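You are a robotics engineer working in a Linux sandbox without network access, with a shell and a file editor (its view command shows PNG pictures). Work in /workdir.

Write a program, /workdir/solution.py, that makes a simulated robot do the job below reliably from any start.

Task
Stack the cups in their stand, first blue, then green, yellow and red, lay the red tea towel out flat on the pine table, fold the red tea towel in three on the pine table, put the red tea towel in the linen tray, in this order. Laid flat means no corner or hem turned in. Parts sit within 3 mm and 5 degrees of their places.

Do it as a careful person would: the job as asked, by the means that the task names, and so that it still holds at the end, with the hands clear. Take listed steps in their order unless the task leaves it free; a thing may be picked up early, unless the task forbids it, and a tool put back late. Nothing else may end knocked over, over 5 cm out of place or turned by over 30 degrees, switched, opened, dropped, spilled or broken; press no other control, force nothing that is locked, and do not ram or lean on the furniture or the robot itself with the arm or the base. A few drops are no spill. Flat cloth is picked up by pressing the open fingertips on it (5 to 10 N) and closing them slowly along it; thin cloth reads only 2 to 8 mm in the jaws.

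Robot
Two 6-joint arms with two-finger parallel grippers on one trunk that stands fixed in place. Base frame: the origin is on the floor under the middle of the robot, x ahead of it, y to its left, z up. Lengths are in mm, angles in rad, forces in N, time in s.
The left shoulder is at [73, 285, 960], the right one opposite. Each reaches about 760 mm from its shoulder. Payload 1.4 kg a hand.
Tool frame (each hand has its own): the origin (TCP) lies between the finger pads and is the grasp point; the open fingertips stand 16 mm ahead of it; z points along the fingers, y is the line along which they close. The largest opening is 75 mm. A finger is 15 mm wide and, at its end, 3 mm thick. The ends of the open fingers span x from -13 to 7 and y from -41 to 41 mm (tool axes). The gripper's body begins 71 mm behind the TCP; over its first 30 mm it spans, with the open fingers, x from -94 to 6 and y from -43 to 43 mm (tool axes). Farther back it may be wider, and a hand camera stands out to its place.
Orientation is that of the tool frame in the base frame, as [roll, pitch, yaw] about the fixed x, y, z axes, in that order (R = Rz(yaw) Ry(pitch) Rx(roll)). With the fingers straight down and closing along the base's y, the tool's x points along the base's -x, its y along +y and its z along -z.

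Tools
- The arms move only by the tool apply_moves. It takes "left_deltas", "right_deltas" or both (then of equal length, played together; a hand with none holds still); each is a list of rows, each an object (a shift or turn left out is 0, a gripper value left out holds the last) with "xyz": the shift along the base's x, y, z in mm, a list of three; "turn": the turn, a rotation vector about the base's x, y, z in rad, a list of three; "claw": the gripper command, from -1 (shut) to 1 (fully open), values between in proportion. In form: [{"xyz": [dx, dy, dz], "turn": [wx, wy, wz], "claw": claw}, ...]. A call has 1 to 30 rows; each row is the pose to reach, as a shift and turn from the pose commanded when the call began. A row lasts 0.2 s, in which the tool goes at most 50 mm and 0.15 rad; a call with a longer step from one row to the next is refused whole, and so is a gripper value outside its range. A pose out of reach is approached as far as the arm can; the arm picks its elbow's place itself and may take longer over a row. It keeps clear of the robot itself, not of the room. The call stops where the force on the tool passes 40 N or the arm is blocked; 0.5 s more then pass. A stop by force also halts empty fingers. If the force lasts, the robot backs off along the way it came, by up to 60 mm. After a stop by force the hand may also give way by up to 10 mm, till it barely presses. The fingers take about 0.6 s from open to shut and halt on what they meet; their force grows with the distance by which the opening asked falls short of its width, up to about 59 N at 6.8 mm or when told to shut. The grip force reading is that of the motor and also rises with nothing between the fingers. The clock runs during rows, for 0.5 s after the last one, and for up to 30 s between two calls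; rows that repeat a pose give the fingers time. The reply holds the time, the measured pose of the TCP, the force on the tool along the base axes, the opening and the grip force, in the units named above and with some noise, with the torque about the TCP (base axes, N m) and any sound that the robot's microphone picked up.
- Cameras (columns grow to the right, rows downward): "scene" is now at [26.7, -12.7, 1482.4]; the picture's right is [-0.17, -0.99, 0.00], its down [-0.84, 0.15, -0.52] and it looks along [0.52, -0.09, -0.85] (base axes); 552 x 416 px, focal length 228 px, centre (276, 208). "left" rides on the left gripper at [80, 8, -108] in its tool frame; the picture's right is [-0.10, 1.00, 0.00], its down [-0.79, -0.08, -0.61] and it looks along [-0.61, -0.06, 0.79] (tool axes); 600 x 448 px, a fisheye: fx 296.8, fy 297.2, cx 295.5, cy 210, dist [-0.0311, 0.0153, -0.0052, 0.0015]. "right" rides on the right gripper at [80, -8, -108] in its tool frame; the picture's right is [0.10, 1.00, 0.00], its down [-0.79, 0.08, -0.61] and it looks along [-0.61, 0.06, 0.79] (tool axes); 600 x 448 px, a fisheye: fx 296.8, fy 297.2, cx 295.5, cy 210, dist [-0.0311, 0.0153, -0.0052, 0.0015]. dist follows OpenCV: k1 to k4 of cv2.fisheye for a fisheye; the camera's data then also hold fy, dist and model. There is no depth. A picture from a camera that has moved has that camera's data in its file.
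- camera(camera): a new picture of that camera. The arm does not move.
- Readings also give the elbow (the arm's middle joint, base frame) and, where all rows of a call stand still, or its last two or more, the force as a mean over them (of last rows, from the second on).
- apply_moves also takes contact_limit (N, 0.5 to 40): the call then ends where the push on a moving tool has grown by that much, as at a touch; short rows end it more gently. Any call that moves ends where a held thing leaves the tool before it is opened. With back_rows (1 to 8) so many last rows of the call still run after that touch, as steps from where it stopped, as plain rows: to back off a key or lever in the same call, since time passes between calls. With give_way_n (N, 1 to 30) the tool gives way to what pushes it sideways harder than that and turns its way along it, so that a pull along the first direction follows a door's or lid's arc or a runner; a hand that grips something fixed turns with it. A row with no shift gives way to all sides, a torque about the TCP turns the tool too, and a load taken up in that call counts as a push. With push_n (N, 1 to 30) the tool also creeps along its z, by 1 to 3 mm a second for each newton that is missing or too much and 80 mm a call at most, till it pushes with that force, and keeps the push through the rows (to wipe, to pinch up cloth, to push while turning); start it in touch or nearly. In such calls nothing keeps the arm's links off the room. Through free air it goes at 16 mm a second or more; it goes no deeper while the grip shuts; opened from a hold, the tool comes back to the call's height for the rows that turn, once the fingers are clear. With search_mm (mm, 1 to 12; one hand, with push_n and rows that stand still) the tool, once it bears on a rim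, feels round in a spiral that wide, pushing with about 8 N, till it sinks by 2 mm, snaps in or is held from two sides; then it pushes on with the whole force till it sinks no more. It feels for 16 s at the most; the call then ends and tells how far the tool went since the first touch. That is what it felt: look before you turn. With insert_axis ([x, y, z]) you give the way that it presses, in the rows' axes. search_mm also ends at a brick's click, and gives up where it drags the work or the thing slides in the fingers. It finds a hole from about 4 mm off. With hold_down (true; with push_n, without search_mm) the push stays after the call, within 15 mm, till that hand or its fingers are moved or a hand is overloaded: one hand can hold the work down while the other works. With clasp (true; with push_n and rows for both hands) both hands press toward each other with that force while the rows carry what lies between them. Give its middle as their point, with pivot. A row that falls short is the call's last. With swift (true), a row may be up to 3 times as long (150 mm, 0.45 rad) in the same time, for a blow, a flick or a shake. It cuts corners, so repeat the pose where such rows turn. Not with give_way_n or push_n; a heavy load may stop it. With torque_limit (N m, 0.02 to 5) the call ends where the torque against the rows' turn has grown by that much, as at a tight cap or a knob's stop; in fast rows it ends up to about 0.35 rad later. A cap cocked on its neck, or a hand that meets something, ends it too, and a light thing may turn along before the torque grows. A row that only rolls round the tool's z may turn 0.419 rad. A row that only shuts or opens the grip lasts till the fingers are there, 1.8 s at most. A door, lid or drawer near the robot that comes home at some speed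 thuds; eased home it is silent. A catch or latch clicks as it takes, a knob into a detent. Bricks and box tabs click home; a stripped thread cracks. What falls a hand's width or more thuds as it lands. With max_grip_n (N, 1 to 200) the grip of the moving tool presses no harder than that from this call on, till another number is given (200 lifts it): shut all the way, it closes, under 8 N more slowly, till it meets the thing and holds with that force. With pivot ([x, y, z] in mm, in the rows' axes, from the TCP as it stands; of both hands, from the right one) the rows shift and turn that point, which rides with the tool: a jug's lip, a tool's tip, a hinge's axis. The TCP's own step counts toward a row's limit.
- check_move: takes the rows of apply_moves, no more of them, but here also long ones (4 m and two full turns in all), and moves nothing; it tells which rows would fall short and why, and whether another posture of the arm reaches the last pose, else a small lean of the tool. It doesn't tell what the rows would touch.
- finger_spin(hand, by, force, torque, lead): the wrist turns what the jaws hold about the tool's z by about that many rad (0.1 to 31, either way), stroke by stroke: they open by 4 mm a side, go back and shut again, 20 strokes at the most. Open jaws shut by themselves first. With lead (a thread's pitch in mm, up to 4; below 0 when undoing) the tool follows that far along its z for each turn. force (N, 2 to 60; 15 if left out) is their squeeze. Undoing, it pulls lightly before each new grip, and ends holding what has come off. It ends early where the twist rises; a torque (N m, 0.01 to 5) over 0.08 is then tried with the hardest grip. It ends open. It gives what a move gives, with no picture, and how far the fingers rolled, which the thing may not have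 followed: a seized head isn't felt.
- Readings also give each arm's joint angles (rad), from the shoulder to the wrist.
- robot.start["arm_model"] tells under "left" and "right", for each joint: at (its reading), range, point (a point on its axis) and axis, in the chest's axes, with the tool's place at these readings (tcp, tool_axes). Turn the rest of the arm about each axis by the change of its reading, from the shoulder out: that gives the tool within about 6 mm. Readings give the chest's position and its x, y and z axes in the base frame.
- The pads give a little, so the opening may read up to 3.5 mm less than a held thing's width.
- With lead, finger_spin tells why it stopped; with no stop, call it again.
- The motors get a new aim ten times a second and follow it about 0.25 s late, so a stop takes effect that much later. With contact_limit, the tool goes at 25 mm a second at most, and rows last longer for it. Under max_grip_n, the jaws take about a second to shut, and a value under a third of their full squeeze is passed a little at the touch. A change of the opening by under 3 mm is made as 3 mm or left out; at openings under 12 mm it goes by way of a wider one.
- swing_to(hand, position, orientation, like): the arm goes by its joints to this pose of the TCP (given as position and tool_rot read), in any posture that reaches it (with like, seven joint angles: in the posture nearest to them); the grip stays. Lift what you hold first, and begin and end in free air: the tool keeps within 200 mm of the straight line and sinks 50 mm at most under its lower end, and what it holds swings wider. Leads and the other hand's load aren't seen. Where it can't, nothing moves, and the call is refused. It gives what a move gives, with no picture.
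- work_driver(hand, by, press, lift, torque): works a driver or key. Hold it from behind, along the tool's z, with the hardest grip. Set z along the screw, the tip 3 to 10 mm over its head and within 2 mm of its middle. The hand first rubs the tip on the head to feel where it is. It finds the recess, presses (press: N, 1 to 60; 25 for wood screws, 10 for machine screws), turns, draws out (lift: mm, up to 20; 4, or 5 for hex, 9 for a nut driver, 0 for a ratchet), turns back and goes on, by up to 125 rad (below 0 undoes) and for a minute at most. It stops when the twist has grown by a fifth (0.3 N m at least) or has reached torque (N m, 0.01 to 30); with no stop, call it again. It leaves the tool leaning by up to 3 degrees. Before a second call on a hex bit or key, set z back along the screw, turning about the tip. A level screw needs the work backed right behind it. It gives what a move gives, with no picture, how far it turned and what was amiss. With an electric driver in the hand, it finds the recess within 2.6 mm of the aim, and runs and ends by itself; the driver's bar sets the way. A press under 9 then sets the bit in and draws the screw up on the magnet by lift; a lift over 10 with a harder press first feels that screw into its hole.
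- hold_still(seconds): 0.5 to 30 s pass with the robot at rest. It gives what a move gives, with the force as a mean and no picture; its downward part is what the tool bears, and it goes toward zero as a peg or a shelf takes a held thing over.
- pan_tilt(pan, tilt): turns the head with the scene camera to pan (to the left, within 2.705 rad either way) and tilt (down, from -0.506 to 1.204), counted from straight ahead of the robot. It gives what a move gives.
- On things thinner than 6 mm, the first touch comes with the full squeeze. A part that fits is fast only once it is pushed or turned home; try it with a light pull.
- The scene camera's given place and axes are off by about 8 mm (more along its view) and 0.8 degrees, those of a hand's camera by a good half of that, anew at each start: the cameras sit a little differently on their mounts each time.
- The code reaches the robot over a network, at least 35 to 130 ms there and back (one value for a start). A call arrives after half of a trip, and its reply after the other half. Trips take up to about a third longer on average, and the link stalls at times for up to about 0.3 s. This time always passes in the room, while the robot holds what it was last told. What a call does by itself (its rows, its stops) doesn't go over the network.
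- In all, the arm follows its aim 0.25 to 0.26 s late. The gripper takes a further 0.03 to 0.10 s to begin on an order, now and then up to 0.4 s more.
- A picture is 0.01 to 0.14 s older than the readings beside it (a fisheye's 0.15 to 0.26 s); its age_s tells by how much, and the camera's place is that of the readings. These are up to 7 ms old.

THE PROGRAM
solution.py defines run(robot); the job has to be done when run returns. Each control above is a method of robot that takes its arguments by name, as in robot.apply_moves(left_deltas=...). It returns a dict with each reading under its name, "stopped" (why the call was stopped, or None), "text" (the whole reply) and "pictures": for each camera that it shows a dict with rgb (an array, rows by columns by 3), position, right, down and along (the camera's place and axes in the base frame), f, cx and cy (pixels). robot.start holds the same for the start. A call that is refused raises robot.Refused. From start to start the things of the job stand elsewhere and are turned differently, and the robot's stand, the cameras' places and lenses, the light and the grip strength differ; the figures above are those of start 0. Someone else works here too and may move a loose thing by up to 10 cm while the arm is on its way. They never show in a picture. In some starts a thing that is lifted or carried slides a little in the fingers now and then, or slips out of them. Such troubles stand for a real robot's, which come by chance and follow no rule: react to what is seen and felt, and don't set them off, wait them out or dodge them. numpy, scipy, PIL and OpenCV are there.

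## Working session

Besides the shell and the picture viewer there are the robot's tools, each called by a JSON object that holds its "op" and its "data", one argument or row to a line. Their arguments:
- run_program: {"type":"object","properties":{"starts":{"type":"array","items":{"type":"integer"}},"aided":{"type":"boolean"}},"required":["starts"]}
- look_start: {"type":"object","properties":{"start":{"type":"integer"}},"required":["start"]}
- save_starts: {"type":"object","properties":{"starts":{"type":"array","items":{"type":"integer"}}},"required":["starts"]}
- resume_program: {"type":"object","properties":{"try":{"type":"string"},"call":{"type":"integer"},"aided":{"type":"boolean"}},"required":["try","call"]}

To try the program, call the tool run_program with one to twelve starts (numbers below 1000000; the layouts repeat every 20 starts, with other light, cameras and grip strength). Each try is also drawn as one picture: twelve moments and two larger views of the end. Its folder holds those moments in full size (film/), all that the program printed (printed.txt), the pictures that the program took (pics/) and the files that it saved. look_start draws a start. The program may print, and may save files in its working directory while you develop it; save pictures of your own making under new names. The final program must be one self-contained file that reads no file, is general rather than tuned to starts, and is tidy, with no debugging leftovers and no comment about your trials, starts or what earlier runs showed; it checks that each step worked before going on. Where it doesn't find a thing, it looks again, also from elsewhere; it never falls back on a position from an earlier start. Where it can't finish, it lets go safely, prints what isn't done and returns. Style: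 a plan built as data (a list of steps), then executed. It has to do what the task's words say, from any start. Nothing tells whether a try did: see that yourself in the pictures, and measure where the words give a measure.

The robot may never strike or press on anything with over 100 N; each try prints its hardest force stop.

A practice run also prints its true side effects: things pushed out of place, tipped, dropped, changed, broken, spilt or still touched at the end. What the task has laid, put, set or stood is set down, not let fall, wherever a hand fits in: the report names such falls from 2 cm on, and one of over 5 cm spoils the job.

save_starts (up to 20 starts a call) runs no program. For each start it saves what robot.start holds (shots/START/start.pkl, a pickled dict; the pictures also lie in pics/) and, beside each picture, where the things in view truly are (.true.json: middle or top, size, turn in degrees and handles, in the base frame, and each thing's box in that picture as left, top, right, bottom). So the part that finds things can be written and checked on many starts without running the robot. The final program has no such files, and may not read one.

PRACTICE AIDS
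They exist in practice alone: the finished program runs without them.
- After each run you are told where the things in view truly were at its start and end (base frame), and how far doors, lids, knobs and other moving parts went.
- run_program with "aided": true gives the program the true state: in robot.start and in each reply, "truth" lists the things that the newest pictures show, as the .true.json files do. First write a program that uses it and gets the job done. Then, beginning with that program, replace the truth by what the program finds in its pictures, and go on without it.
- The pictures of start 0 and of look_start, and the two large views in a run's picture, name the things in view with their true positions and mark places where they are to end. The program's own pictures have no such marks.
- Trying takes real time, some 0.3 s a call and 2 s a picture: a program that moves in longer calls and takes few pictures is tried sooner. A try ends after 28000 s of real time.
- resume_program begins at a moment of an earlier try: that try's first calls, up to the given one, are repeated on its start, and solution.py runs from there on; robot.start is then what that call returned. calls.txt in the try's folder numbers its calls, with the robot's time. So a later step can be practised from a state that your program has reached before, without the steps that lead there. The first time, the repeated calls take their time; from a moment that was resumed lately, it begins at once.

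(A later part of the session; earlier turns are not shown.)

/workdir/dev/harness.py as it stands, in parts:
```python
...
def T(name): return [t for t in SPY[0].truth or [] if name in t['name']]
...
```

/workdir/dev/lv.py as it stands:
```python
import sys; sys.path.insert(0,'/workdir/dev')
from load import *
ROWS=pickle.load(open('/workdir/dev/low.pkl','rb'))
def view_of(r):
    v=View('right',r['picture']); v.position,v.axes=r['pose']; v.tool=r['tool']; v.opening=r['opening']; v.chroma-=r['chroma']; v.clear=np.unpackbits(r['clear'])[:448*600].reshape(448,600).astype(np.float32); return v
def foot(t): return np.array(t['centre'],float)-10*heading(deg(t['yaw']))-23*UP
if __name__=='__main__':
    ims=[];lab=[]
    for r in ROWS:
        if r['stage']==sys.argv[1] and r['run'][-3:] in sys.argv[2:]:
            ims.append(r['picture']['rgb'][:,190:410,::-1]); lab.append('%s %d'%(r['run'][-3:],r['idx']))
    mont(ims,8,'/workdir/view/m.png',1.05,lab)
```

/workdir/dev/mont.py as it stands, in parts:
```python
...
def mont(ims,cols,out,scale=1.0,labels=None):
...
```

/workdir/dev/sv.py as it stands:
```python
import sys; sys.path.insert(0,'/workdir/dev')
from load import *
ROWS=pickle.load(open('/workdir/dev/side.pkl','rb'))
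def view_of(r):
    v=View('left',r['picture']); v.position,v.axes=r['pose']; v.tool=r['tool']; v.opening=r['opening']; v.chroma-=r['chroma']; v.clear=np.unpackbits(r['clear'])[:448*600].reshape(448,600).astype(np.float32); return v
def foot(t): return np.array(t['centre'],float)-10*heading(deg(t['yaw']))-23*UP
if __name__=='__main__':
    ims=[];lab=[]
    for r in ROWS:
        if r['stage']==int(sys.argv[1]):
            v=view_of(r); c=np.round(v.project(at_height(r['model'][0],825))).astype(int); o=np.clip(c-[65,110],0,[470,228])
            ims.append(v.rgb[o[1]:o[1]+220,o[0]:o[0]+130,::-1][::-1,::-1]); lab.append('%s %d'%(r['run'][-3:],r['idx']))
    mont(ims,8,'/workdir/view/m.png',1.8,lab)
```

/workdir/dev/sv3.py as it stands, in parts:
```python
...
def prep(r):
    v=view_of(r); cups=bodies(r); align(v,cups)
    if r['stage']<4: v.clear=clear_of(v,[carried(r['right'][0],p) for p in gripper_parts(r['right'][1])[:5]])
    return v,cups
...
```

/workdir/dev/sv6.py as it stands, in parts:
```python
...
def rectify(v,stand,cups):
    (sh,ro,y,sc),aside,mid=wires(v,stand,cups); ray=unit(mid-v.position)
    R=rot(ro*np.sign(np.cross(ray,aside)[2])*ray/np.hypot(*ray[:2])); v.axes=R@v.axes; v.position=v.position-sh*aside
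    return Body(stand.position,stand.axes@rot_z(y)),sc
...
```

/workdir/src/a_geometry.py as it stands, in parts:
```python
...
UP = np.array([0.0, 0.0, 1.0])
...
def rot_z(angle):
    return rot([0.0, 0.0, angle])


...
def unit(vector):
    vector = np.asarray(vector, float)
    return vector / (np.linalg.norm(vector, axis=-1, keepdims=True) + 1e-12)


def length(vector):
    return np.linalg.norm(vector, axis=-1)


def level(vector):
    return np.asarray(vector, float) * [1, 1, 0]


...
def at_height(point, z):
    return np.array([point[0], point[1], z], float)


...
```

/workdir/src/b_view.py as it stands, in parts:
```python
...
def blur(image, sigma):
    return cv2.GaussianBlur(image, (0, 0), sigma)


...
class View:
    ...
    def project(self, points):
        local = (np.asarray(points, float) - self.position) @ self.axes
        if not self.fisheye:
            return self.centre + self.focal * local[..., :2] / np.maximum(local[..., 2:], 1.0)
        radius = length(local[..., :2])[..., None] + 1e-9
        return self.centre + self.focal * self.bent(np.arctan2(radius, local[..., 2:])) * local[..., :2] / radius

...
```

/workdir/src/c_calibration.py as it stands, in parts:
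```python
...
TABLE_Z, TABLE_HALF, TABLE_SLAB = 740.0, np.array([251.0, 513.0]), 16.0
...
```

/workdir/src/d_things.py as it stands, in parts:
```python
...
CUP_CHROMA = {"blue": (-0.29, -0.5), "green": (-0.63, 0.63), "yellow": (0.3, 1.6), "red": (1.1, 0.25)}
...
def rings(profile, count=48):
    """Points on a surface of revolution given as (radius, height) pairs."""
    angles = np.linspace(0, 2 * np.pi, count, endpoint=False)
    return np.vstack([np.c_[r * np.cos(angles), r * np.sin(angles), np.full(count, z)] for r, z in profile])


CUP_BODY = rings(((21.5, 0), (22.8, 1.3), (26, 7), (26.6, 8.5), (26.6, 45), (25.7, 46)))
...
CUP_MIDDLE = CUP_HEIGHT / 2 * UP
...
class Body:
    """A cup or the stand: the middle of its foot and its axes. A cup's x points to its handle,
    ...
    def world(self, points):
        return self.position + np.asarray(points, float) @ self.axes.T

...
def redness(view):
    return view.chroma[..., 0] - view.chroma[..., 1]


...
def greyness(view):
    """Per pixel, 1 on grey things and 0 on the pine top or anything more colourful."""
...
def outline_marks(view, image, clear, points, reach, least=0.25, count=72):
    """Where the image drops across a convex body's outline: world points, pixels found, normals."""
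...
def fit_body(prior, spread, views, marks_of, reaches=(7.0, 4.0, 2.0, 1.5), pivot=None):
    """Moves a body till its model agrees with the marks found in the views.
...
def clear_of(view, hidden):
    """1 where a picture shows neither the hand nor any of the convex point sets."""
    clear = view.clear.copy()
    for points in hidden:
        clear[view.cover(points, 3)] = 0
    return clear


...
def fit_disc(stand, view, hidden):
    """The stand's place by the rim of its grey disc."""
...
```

View /workdir/view/m.png

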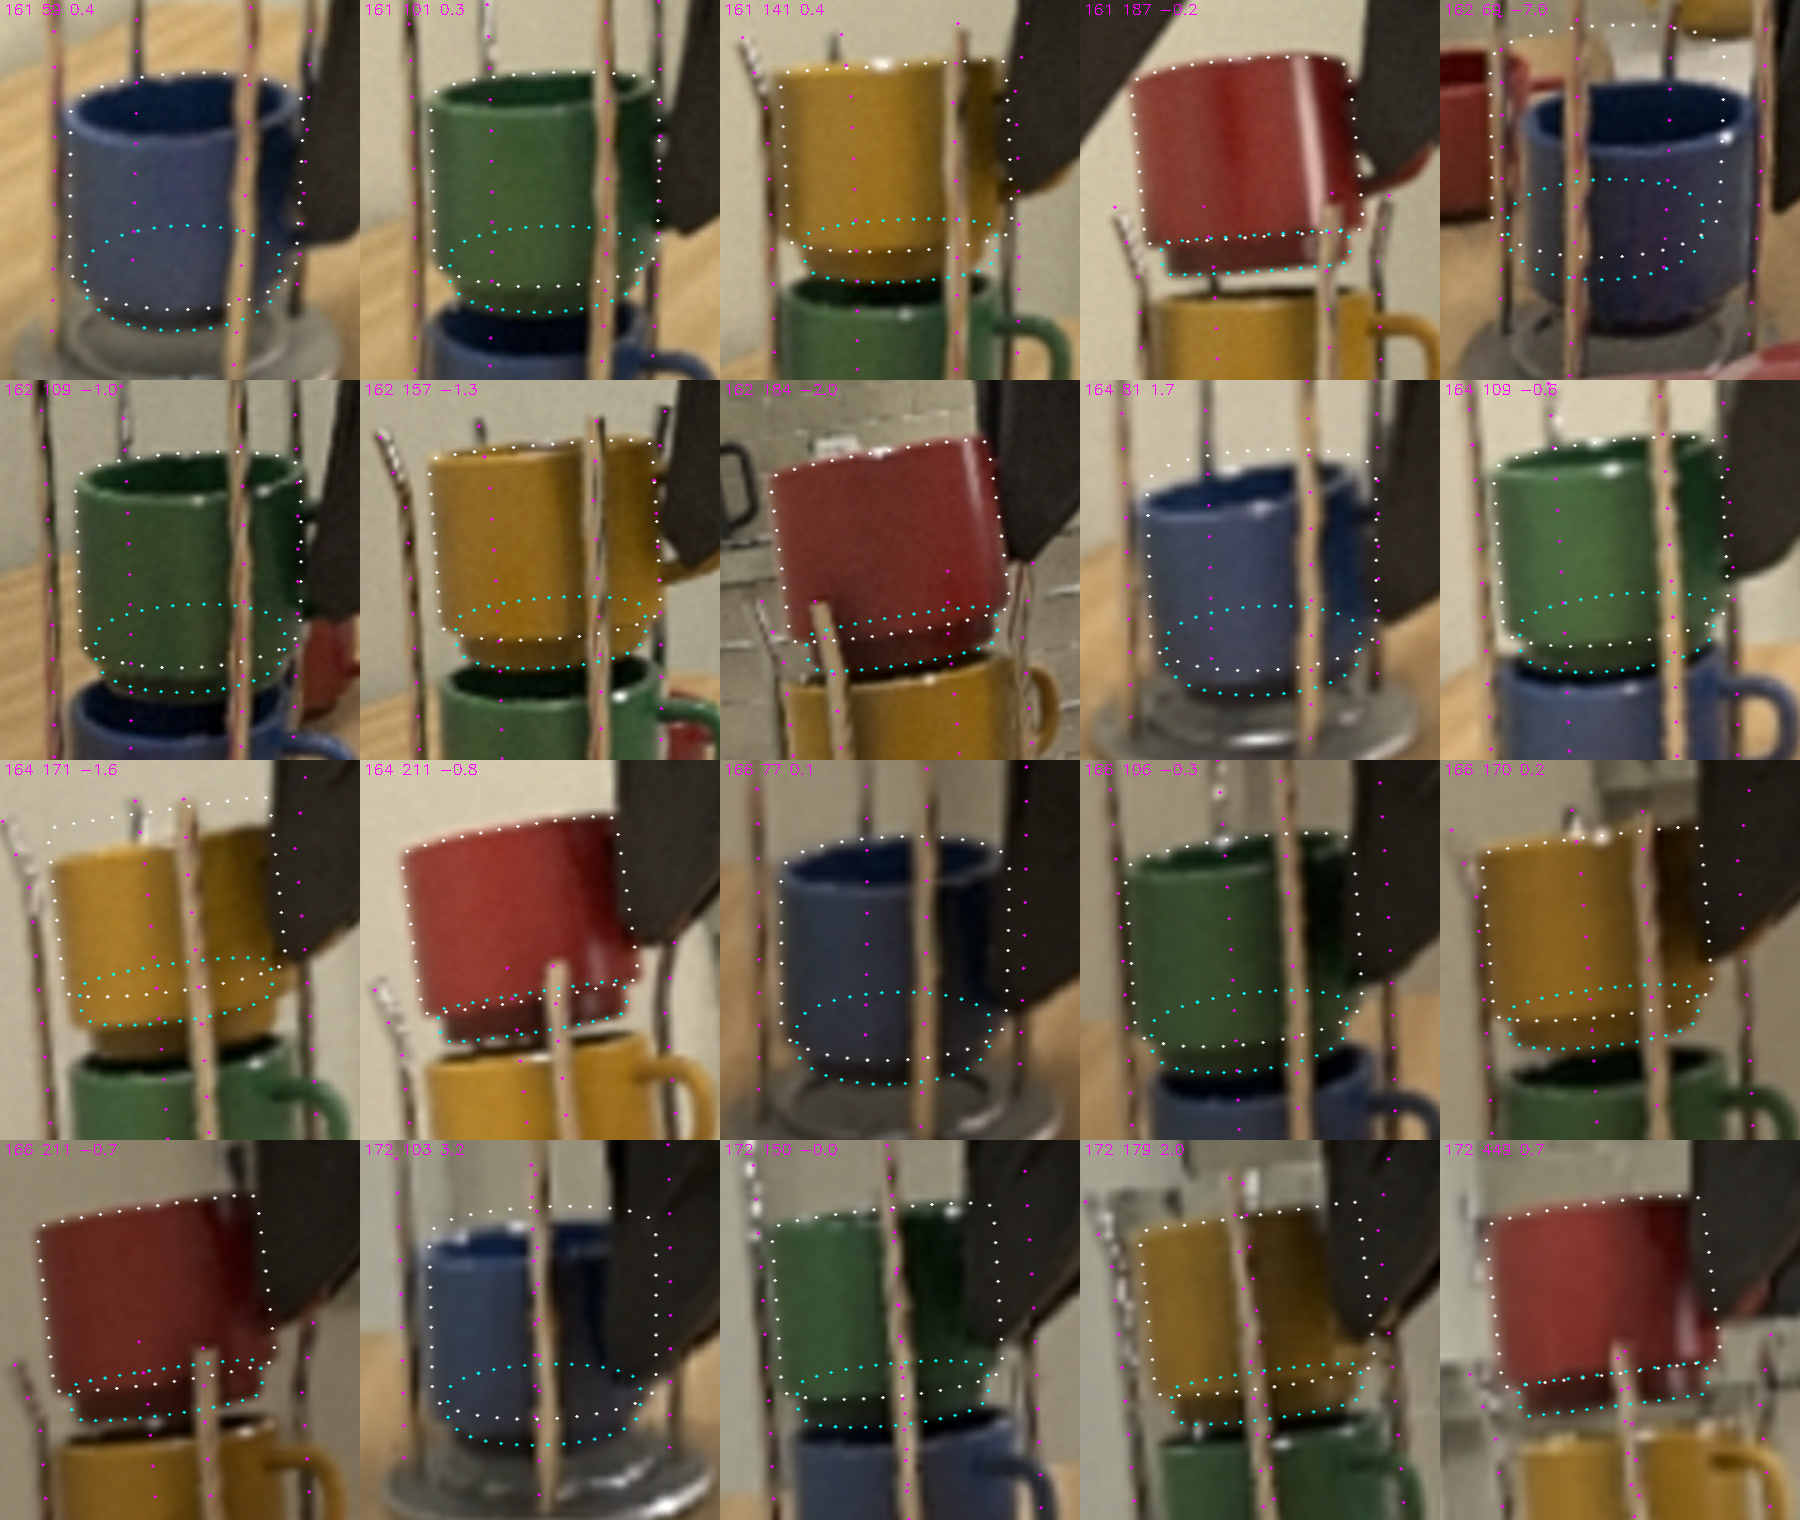

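```bash
cd /workdir; sed -n '/def insert/,/def advance/p' src_bak_039/h_cups.py; for r in 039_start142 039_start144 039_start149 040_start172; do grep -E " (lower|see|DONE|SLIP) " runs/$r/trace.txt | grep -B4 -E "DONE stack" | grep -vE "^--" | cut -c1-150 | tail -20; done
```

```text
    def insert(self, gap):
        """Lowers the held cup between the wires till it bears on its seat, lets go, and looks whether it sits there."""
        def over(height, back=0.0):
            seat = self.room.seat(gap, height)
            return shifted(pose_on(seat, grip), back * seat.axes[:, 0])

        def miss(height):
            return self.room.seat(gap, height).local(body_in(self.arm.pose, grip).position)

        (colour, grip, _), lowest = self.held, self.next_seat
        self.worker.travel(self.hand, over(HOVER + 10), without={colour}, load=load_of(grip))
        for doubt in (9.0, 6.0, 3.0):
            view = self.rig.look(self.hand)
            held = self.see_held(view)
            off = self.see_stand(view, held, gap, doubt)
            grip = grip_of(held, view.tool)
            aside = self.room.seat(gap, 0).local(held.position)[:2]
            self.rig.move(self.hand, over(HOVER), step=8.0)
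            if off < 3.5 and length(aside) < 3.5:
                break
        for height in sorted({max(HOVER - 40, lowest + 13), lowest + 13}, reverse=True):
            moved = self.rig.move(self.hand, over(height), step=9.0)
            if moved and height == lowest + 13:
                self.rig.settle(self.hand, 1.5, 2)
            trace("lower", height, miss(height), self.arm.force)
            if not moved or length(miss(height)) > 7.5 or self.arm.opening < HANDLE_WIDTHS[0]:
                self.rig.move(self.hand, over(HOVER + 10), step=9.0, free=False)
                raise Slip("the %s cup does not go into the stand" % colour)
        for height in (lowest + 4, lowest - 1):
            moved = self.rig.move(self.hand, over(height), step=4.0, free=False)
            trace("lower", height, miss(height), self.arm.force)
            if not moved or miss(height)[2] > 2.5:
                break
        self.held = None
        self.worker.grip(self.hand, claw_for(RELEASE_OPENING))
        self.rig.move(self.hand, over(height, HANDLE_BACK), over(lowest + 60, HANDLE_BACK + 20), step=12.0)
        view, seat = self.rig.look(self.hand), self.room.seat(gap, lowest)
        cup = fit_side(seat, colour, view)
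        trace("see", colour, view, seat, cup, seat.local(cup.position))
        self.rig.move(self.hand, over(HOVER + 10, HANDLE_BACK + 20), step=20.0, claw=1.0)
        if cup.match < 0.35 or abs(cup.position[2] - seat.position[2]) > 8:
            raise Slip("the %s cup is not seen on its seat" % colour)
        self.room.stacked[colour] = gap
        del self.room.cups[colour]

    def advance(self, colour):
92 164s lower 123.0 [-3.7  1.1  4.3] [-0.9 -1.5  0.2]
95 169s lower 19.0 [ 0.  -0.8 -2. ] [ 2.2  0.2 -1.8]
96 171s lower 10.0 [-2.6  0.2  5.7] [-3.  -0.2  1.9]
99 174s see blue [ 518.1 -181.2  746. ] y-163 t0.0 m0.00 [ 515.1 -179.   742.2] y-163 t0.4 m0.56 [ 2.2 -3.  -3.8]
100 177s DONE stack the blue cup
126 231s lower 58.0 [ 1.4  0.6 -0.1] [-0.4  0.4  0.4]
127 233s lower 49.0 [-5.5  0.2  7.4] [-0.7 -0.6  1.8]
130 236s see green [ 519.3 -180.6  785. ] y-163 t0.0 m0.00 [ 518.6 -178.1  783.7] y-163 t0.7 m0.29 [ 0.  -2.5 -1.3]
131 238s SLIP the green cup is not seen on its seat
151 260s DONE stack the green cup
179 315s lower 123.0 [ 1.7  0.6 -2.2] [1.2 0.  1.1]
182 318s lower 97.0 [-3.3 -0.4  4.7] [-4.  -1.   2.1]
183 320s lower 88.0 [-9.9  0.  12.9] [-3.1 -0.5  5.1]
186 324s see yellow [ 523.9 -178.1  824. ] y-163 t0.0 m0.00 [ 527.6 -177.3  825.9] y-163 t1.5 m0.56 [-3.8  0.3  1.9]
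187 325s DONE stack the yellow cup
234 396s see red [ 553.5 -369.1  743.1] y-164 t0.0 m0.98 [ 552.1 -370.   745.3] y-164 t0.8 m0.97 True
247 413s lower 136.0 [-4.6  0.5  5.6] [-0.5 -0.6  2.5]
248 414s lower 127.0 [-9.5  1.1 13.9] [-2.2 -1.4  4.4]
251 418s see red [ 526.5 -174.4  863. ] y-163 t0.0 m0.00 [ 526.3 -178.6  865. ] y-163 t0.8 m0.60 [1.4 4.  2. ]
252 419s DONE stack the red cup
104 201s lower 123.0 [-0.3 -0.3  3.2] [ 0.  -0.4 -0.2]
106 206s lower 19.0 [-0.5 -0.1 -1.3] [-3.5 -0.3 -0.8]
107 207s lower 10.0 [-2.6 -0.2  4.8] [-0.4  0.2  1.2]
110 211s see blue [ 660.1 -339.4  746. ] y174 t0.0 m0.00 [ 659.2 -341.9  748.5] y174 t2.1 m0.46 [0.7 2.6 2.5]
111 213s DONE stack the blue cup
128 249s lower 123.0 [ 0.1 -1.2  1.9] [1.1 0.1 0.8]
129 252s lower 58.0 [ 1.4 -0.2  0.3] [ 0.4 -0.7  1. ]
130 253s lower 49.0 [-3.2  0.6  4.1] [-2.4 -0.6  1. ]
133 257s see green [ 659.8 -339.1  785. ] y174 t0.0 m0.00 [ 659.2 -336.   782.5] y174 t1.1 m0.38 [ 0.9 -3.1 -2.5]
134 259s DONE stack the green cup
158 313s lower 123.0 [ 0.1 -0.   1.6] [ 0.6 -0.3  0.7]
161 316s lower 97.0 [-0.5  0.  -1.8] [-3.1  0.1  0.3]
162 318s lower 88.0 [-3.5  0.2  5.9] [-0.2  0.7  1.4]
165 321s see yellow [ 658.9 -339.5  824. ] y174 t0.0 m0.00 [ 659.6 -342.3  820.4] y174 t0.9 m0.56 [-0.9  2.7 -3.6]
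166 323s DONE stack the yellow cup
183 361s see red [ 549.2 -429.6  743.7] y165 t0.0 m1.00 [ 559.8 -433.4  745.2] y165 t2.1 m0.80 True
194 377s lower 136.0 [-3.4 -0.1  3.3] [-3.3 -0.5 -0.6]
195 378s lower 127.0 [-5.1 -0.  11.5] [-1.2 -1.5  3.2]
198 382s see red [ 661.5 -338.5  863. ] y174 t0.0 m0.00 [ 660.1 -338.   867.4] y174 t1.8 m0.65 [ 1.4 -0.3  4.4]
199 384s DONE stack the red cup
88 173s lower 19.0 [ 0.5 -0.1  1.4] [0.3 0.7 0.5]
89 174s lower 10.0 [-2.6  0.6  1.3] [-1.9 -0.2  1.2]
90 176s lower 5.0 [-3.4 -0.1  2.5] [-2.3  0.5  0.7]
93 180s see blue [ 540.5 -208.3  746. ] y-170 t0.0 m0.00 [ 543.  -209.1  744.6] y-170 t2.7 m0.69 [-2.2  1.2 -1.4]
94 182s DONE stack the blue cup
119 234s lower 58.0 [-0.8 -0.4  0.8] [ 0.4 -0.5  1.2]
120 235s lower 49.0 [-0.9 -0.2  1.9] [0.2 0.2 1.1]
121 236s lower 44.0 [-1.1 -0.   0.8] [0.2 0.2 1.7]
124 240s see green [ 540.2 -207.7  785. ] y-170 t0.0 m0.00 [ 551.8 -205.8  783.3] y-170 t1.1 m0.89 [-11.8   0.2  -1.7]
125 242s DONE stack the green cup
266 464s lower 97.0 [ 1.   0.3 -0.1] [-0.5  0.5  0.4]
267 466s lower 88.0 [-0.2  0.1  2.3] [-2.  -0.2  2.5]
268 467s lower 83.0 [-4.7  0.   7.2] [-1.7 -2.   1.6]
271 471s see yellow [ 542.7 -206.5  824. ] y-170 t0.0 m0.00 [ 548.  -204.6  826.3] y-170 t1.1 m0.56 [-5.6 -0.9  2.3]
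272 472s DONE stack the yellow cup
101 175s lower 21.0 [ 1.3 -0.2 -0.7] [ 0.3 -0.3  0.5]
106 179s lower 16.0 [-1.7 -1.5  1.8] [-0.4 -0.3  0.7]
107 180s lower 7.0 [ 0.2  1.  -0.1] [ 1.3 -0.6  0.1]
113 185s see blue [ 592.  -405.1  746. ] y138 t0.0 m0.00 [ 594.1 -405.1  748.8] y138 t1.8 m0.78 [-1.6 -1.4  2.8]
114 187s DONE stack the blue cup
148 259s lower 60.0 [ 0.2 -1.2  0.5] [-0.4  1.   1.1]
153 263s lower 55.0 [-1.6 -1.3  2.2] [-2.5  0.6  1.3]
154 264s lower 46.0 [-6.5 -1.1 10.2] [-1.1  1.1  2.7]
160 268s see green [ 594.7 -411.1  785. ] y138 t0.0 m0.00 [ 596.1 -409.4  788.5] y138 t0.5 m0.69 [ 0.1 -2.2  3.5]
161 270s DONE stack the green cup
177 306s lower 99.0 [-1.   1.1  0.2] [ 0.3 -0.3  0.4]
182 310s lower 94.0 [ 1.7  0.7 -2.3] [ 2.5  1.  -1. ]
183 311s lower 85.0 [-0.9 -0.7  0.8] [-0.4 -0.1  0.2]
189 316s see yellow [ 598.9 -411.1  824. ] y138 t0.0 m0.00 [ 601.  -413.1  825.1] y138 t5.7 m0.58 [-2.8  0.1  1.1]
190 317s DONE stack the yellow cup
447 659s lower 138.0 [-0.3 -2.   2.4] [0.9 1.  1.5]
452 662s lower 133.0 [-1.5 -1.   0.6] [-0.9  0.6  1.9]
453 664s lower 124.0 [-6.3 -0.2  9.4] [-1.2  0.8  3.7]
459 668s see red [ 601.3 -416.4  863. ] y146 t0.0 m0.00 [ 603.5 -412.3  866.3] y145 t1.7 m0.69 [ 0.4 -4.6  3.3]
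460 670s DONE stack the red cup
```

```bash
cd /workdir; cat > dev/sv7.py <<'E'
from sv import *
for r in ROWS:
    if r['stage']==1:
        k=list(CUP_CHROMA).index(r['colour']); t=r['pile'][k]; R=rot_z(-r['cup'][1])
        print(r['run'],r['colour'],'true-model cup',(R@(foot(t)-r['cup'][0])).round(1),'stand',(R@(np.array(r['stand']['centre'])-r['model'][0]))[:2].round(1),'tilt',t['tilt'])
E
cd dev; python3 sv7.py; python3 lv.py back 161 162 166 172
```

```text
040_start161 blue true-model cup [ 8.  -0.   0.5] stand [7.6 0.5] tilt 2
040_start161 green true-model cup [ 9.6 -0.5 -0.2] stand [8.1 0.8] tilt 1
040_start161 yellow true-model cup [ 9.   0.3 -0.4] stand [ 9.7 -0.2] tilt 1
040_start161 red true-model cup [ 9.8 -1.  -1. ] stand [10.2  0.8] tilt 2
040_start162 blue true-model cup [ 2.8  3.3 -2.4] stand [-0.6  3.3] tilt 1
040_start162 green true-model cup [ 4.7  3.5 -2.6] stand [0.7 4.8] tilt 1
040_start162 yellow true-model cup [ 4.9  1.9 -3.7] stand [0.9 1.5] tilt 1
040_start162 red true-model cup [ 3.4  1.6 -3.7] stand [0.9 2. ] tilt 1
040_start164 blue true-model cup [ 2.3 -1.3 -5.2] stand [ 3.2 -1.2] tilt 7
040_start164 green true-model cup [ 2.5 -1.3 -4.4] stand [ 2.8 -1.3] tilt 1
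040_start164 yellow true-model cup [ 2.6 -0.9 -3.9] stand [ 1.2 -0.9] tilt 3
040_start164 red true-model cup [ 2.6 -0.8 -4.1] stand [2.7 0.7] tilt 2
040_start166 blue true-model cup [ 5.5 -2.8 -2.1] stand [ 7.3 -2.4] tilt 2
040_start166 green true-model cup [ 4.3 -2.  -2.7] stand [ 7.1 -2.1] tilt 1
040_start166 yellow true-model cup [ 3.8 -3.1 -1.7] stand [ 8.2 -2.5] tilt 2
040_start166 red true-model cup [ 3.5 -1.1 -2.5] stand [5.8 0.3] tilt 2
040_start172 blue true-model cup [ 2.  -1.1 -4.3] stand [ 4.3 -0.2] tilt 2
040_start172 green true-model cup [ 1.7 -0.6 -4.5] stand [ 5.4 -2. ] tilt 2
040_start172 yellow true-model cup [ 2.1 -0.4 -4.2] stand [ 3.3 -1.1] tilt 2
040_start172 red true-model cup [ 3.1  0.2 -4.4] stand [ 8.7 -4.5] tilt 1
```

View /workdir/view/m.png

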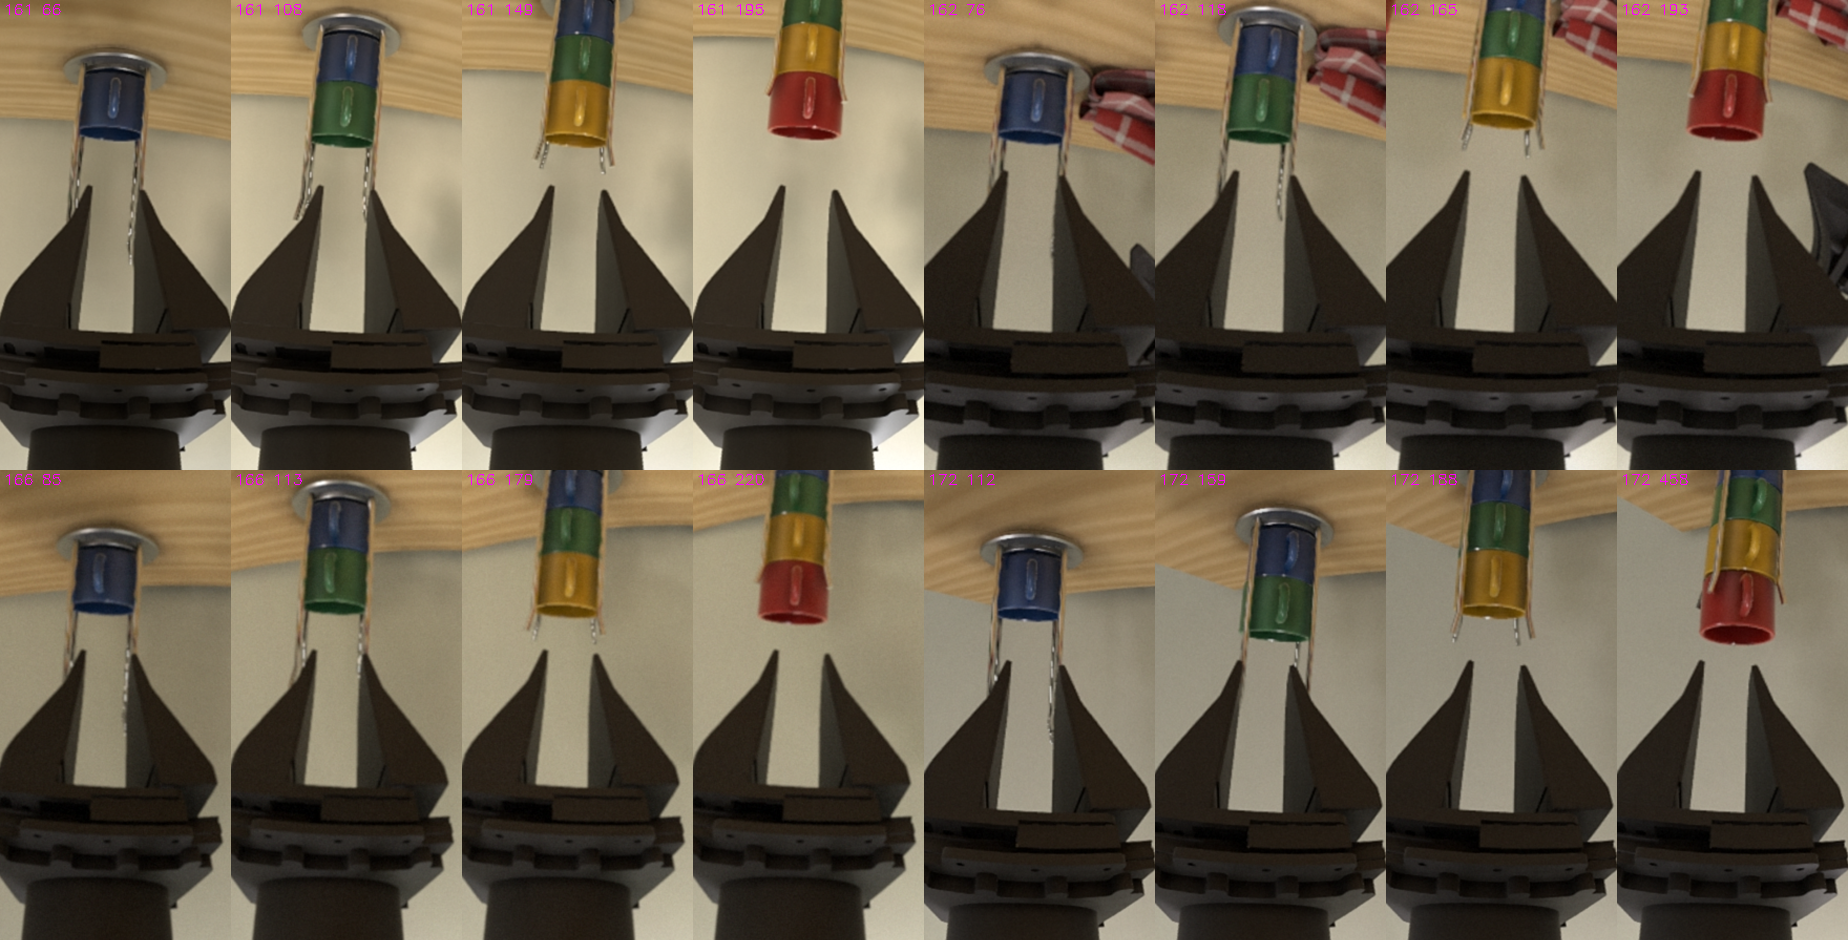

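```bash
cd /workdir; cat > dev/lv2.py <<'E'
from lv import *
ims=[];lab=[]
for r in ROWS:
    if r['stage']=='back' and r['colour'] in('yellow',):
        v=view_of(r); c=np.round(v.project(r['model'][0]+151*UP)).astype(int); o=np.clip(c-[55,30],0,999)
        ims.append(v.rgb[o[1]:o[1]+60,o[0]:o[0]+110,::-1][::-1,::-1]); lab.append('%s %d'%(r['run'][-3:],r['idx']))
for r in ROWS:
    if r['stage']=='back' and r['colour'] in('blue',):
        v=view_of(r); c=np.round(v.project(r['model'][0])).astype(int); o=np.clip(c-[55,30],0,999)
        ims.append(v.rgb[o[1]:o[1]+60,o[0]:o[0]+110,::-1][::-1,::-1]); lab.append('%s %d'%(r['run'][-3:],r['idx']))
mont(ims,3,'/workdir/view/m.png',5,lab)
E
cd dev; python3 lv2.py
```

```text
(no output)
```

View /workdir/view/m.png

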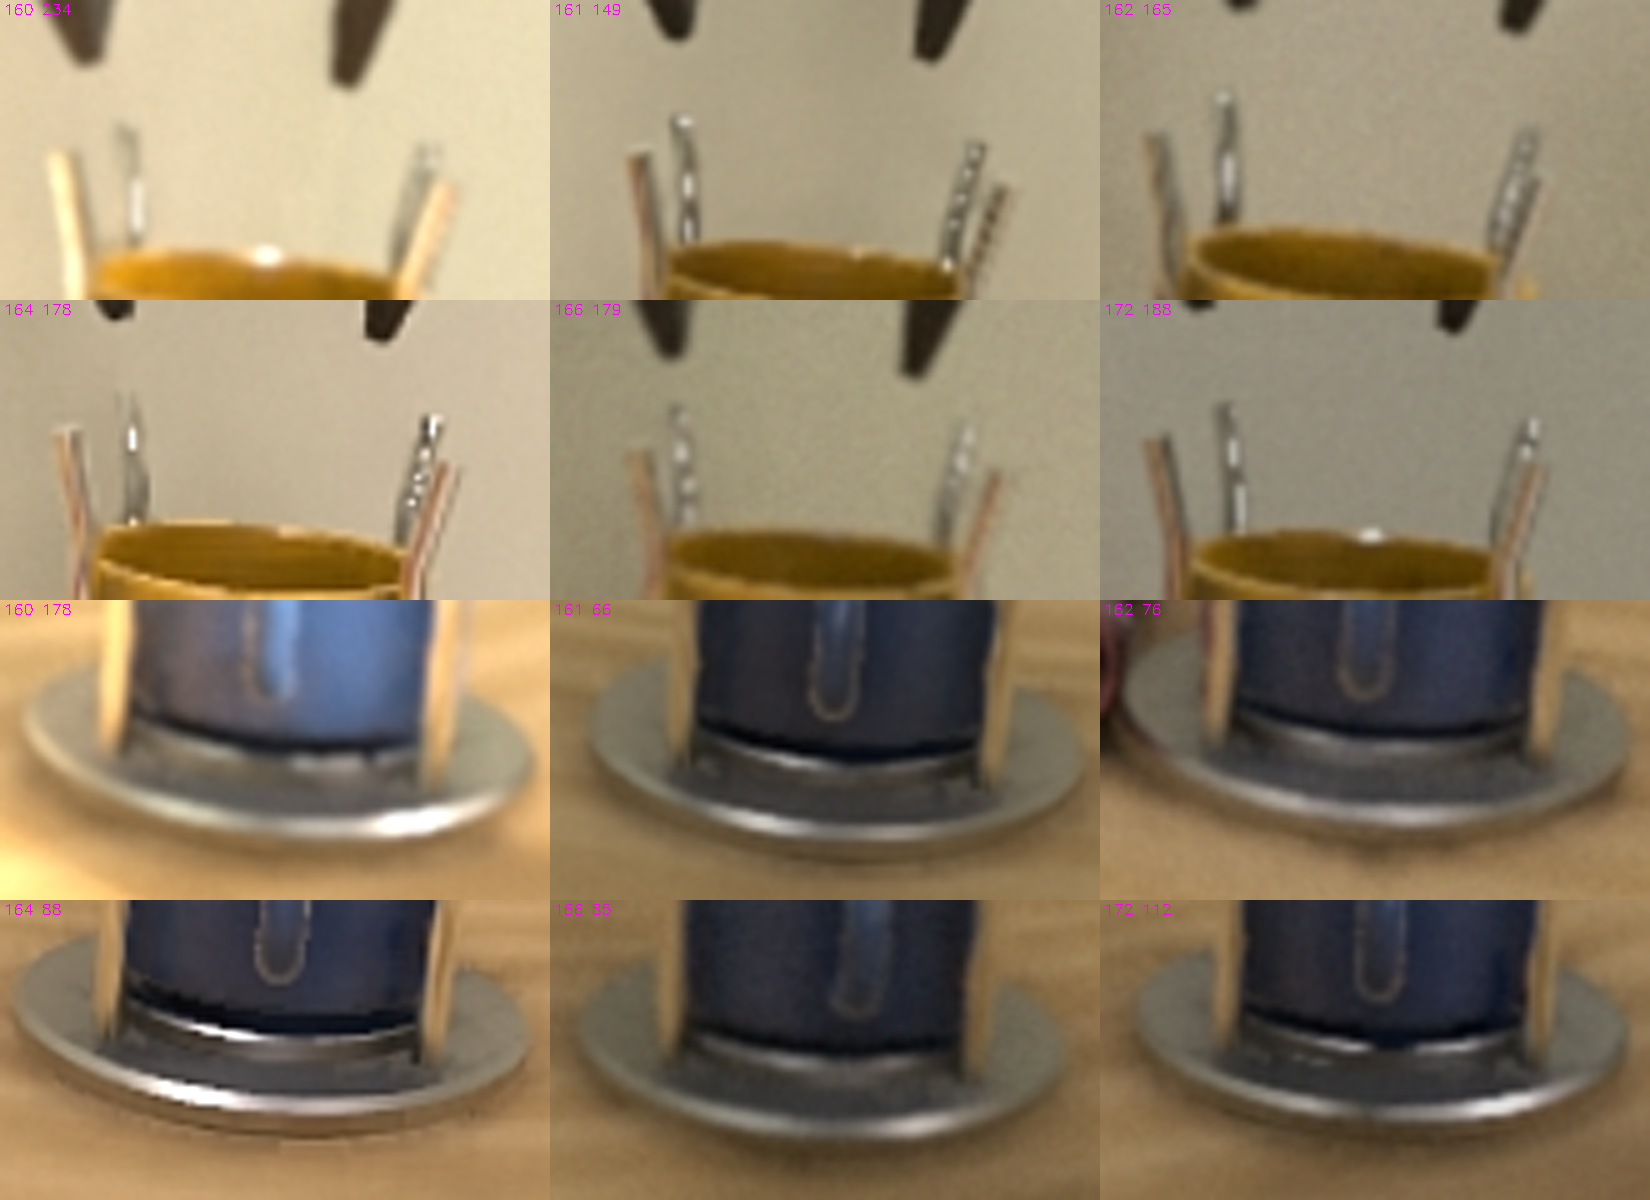

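```bash
cd /workdir; cat > dev/lv3.py <<'E'
from lv import *
import sv
S={(r['run'],r['colour']):r for r in sv.ROWS if r['stage']==1}
E=[]
for r in ROWS:
    s=S.get((r['run'],r['colour']))
    if r['stage']=='low' and r['colour'] in('blue','green') and s:
        v=view_of(r); k=list(CUP_CHROMA).index(r['colour']); R=rot_z(s['cup'][1]); held=Body(s['cup'][0],R); stand=Body(at_height(s['model'][0],743),R)
        true=(R.T@(np.array(s['stand']['centre'])-foot(s['pile'][k])))
        hid=[stand.world(rings(((29,8),(29,100))))]; out=[]
        clear=clear_of(v,hid)
        for img in (greyness(v),-length(v.chroma-[.03,.1]).astype(np.float32)*3,-(v.rgb[...,0].astype(np.float32)-v.rgb[...,2])/np.median(v.rgb)*2):
            img=blur(img,.5)
            def marks(view,body,reach): return outline_marks(view,img,clear,body.world(rings(((40,1),(40,4),(38,6)))),reach,.15,160)
            f=fit_body(stand,np.r_[6,4,4,.015,.015,1e-4],[v],marks,(6.,3.,2.,1.5))
            out.append((R.T@(f.position-held.position)-true)[0])
        E.append(out); print(r['run'],r['colour'],np.round(out,1),f.match)
print(np.mean(E,0),np.std(E,0))
E
cat > dev/sv8.py <<'E'
from sv6 import *
E=[]
for r in ROWS:
    if r['stage'] not in(1,): continue
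    v,cups=prep(r); names=list(cups); k=len(names)-1; stand=Body(at_height(r['model'][0],TABLE_Z),rot_z(r['model'][1])); cup=cups[names[-1]]
    stand,sc=rectify(v,stand,cups); mid=stand.world(75*UP); ray=unit(level(mid-v.position)); aside=np.cross(ray,UP)
    lat=lambda p:(p-v.position)@aside*length(level(mid-v.position))/((p-v.position)@ray)
    c0=fit(v,names[-1],cup,CUP_BODY,[],CUP_MIDDLE,'like',.005); v.clear*=redness(v)<.2 if k<3 else 1
    d=fit_disc(stand,v,[c.world(CUP_BODY) for c in cups.values()]); true=(foot(r['pile'][k])-r['stand']['centre'])@aside
    e=lat(c0.world(CUP_MIDDLE))-true; print(r['run'],r['colour'],'%.1f disc %.1f m%.2f'%(e,e-lat(d.position),d.match)); E.append((e,e-lat(d.position)))
E
cd dev; python3 lv3.py; python3 sv8.py
```

```text
040_start161 blue [-0.9  0.   0.8] 1.0
040_start161 green [1.3 2.1 2.2] 1.0
040_start162 blue [-2.5  1.1  3.7] 0.8725490196078431
040_start162 green [1.1 1.4 1.7] 0.8269230769230769
040_start164 blue [-4.9 -2.4 -1.8] 0.9900990099009901
040_start164 green [0.7 1.1 0.6] 1.0
040_start166 blue [0.8 2.2 2. ] 1.0
040_start166 green [1.7 2.2 1.7] 1.0
040_start172 blue [-2.7 -2.  -1.3] 1.0
040_start172 green [-0.1  0.6  0.3] 1.0
[-0.55  0.62  1.  ] [2.05 1.56 1.58]
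040_start161 blue -1.5 disc -1.9 m0.92
040_start161 green 0.1 disc 0.1 m0.94
040_start161 yellow 0.9 disc 2.2 m0.96
040_start161 red 0.0 disc -0.2 m0.94
040_start162 blue -7.7 disc -11.1 m0.67
040_start162 green -0.1 disc 0.2 m0.90
040_start162 yellow -0.9 disc -0.3 m0.94
040_start162 red -1.4 disc 1.5 m0.40
040_start164 blue 0.4 disc 0.4 m0.92
040_start164 green 0.9 disc 0.4 m0.96
040_start164 yellow -0.2 disc 0.3 m0.98
040_start164 red 0.0 disc 1.4 m0.98
040_start166 blue 1.2 disc 0.2 m1.00
040_start166 green -0.8 disc -0.8 m0.98
040_start166 yellow -0.4 disc -0.2 m0.98
040_start166 red -0.0 disc 0.4 m0.98
040_start172 blue 1.0 disc -1.9 m0.98
040_start172 green 0.6 disc 0.3 m0.96
040_start172 yellow 2.5 disc 1.1 m1.00
040_start172 red 1.8 disc 1.3 m0.98
```

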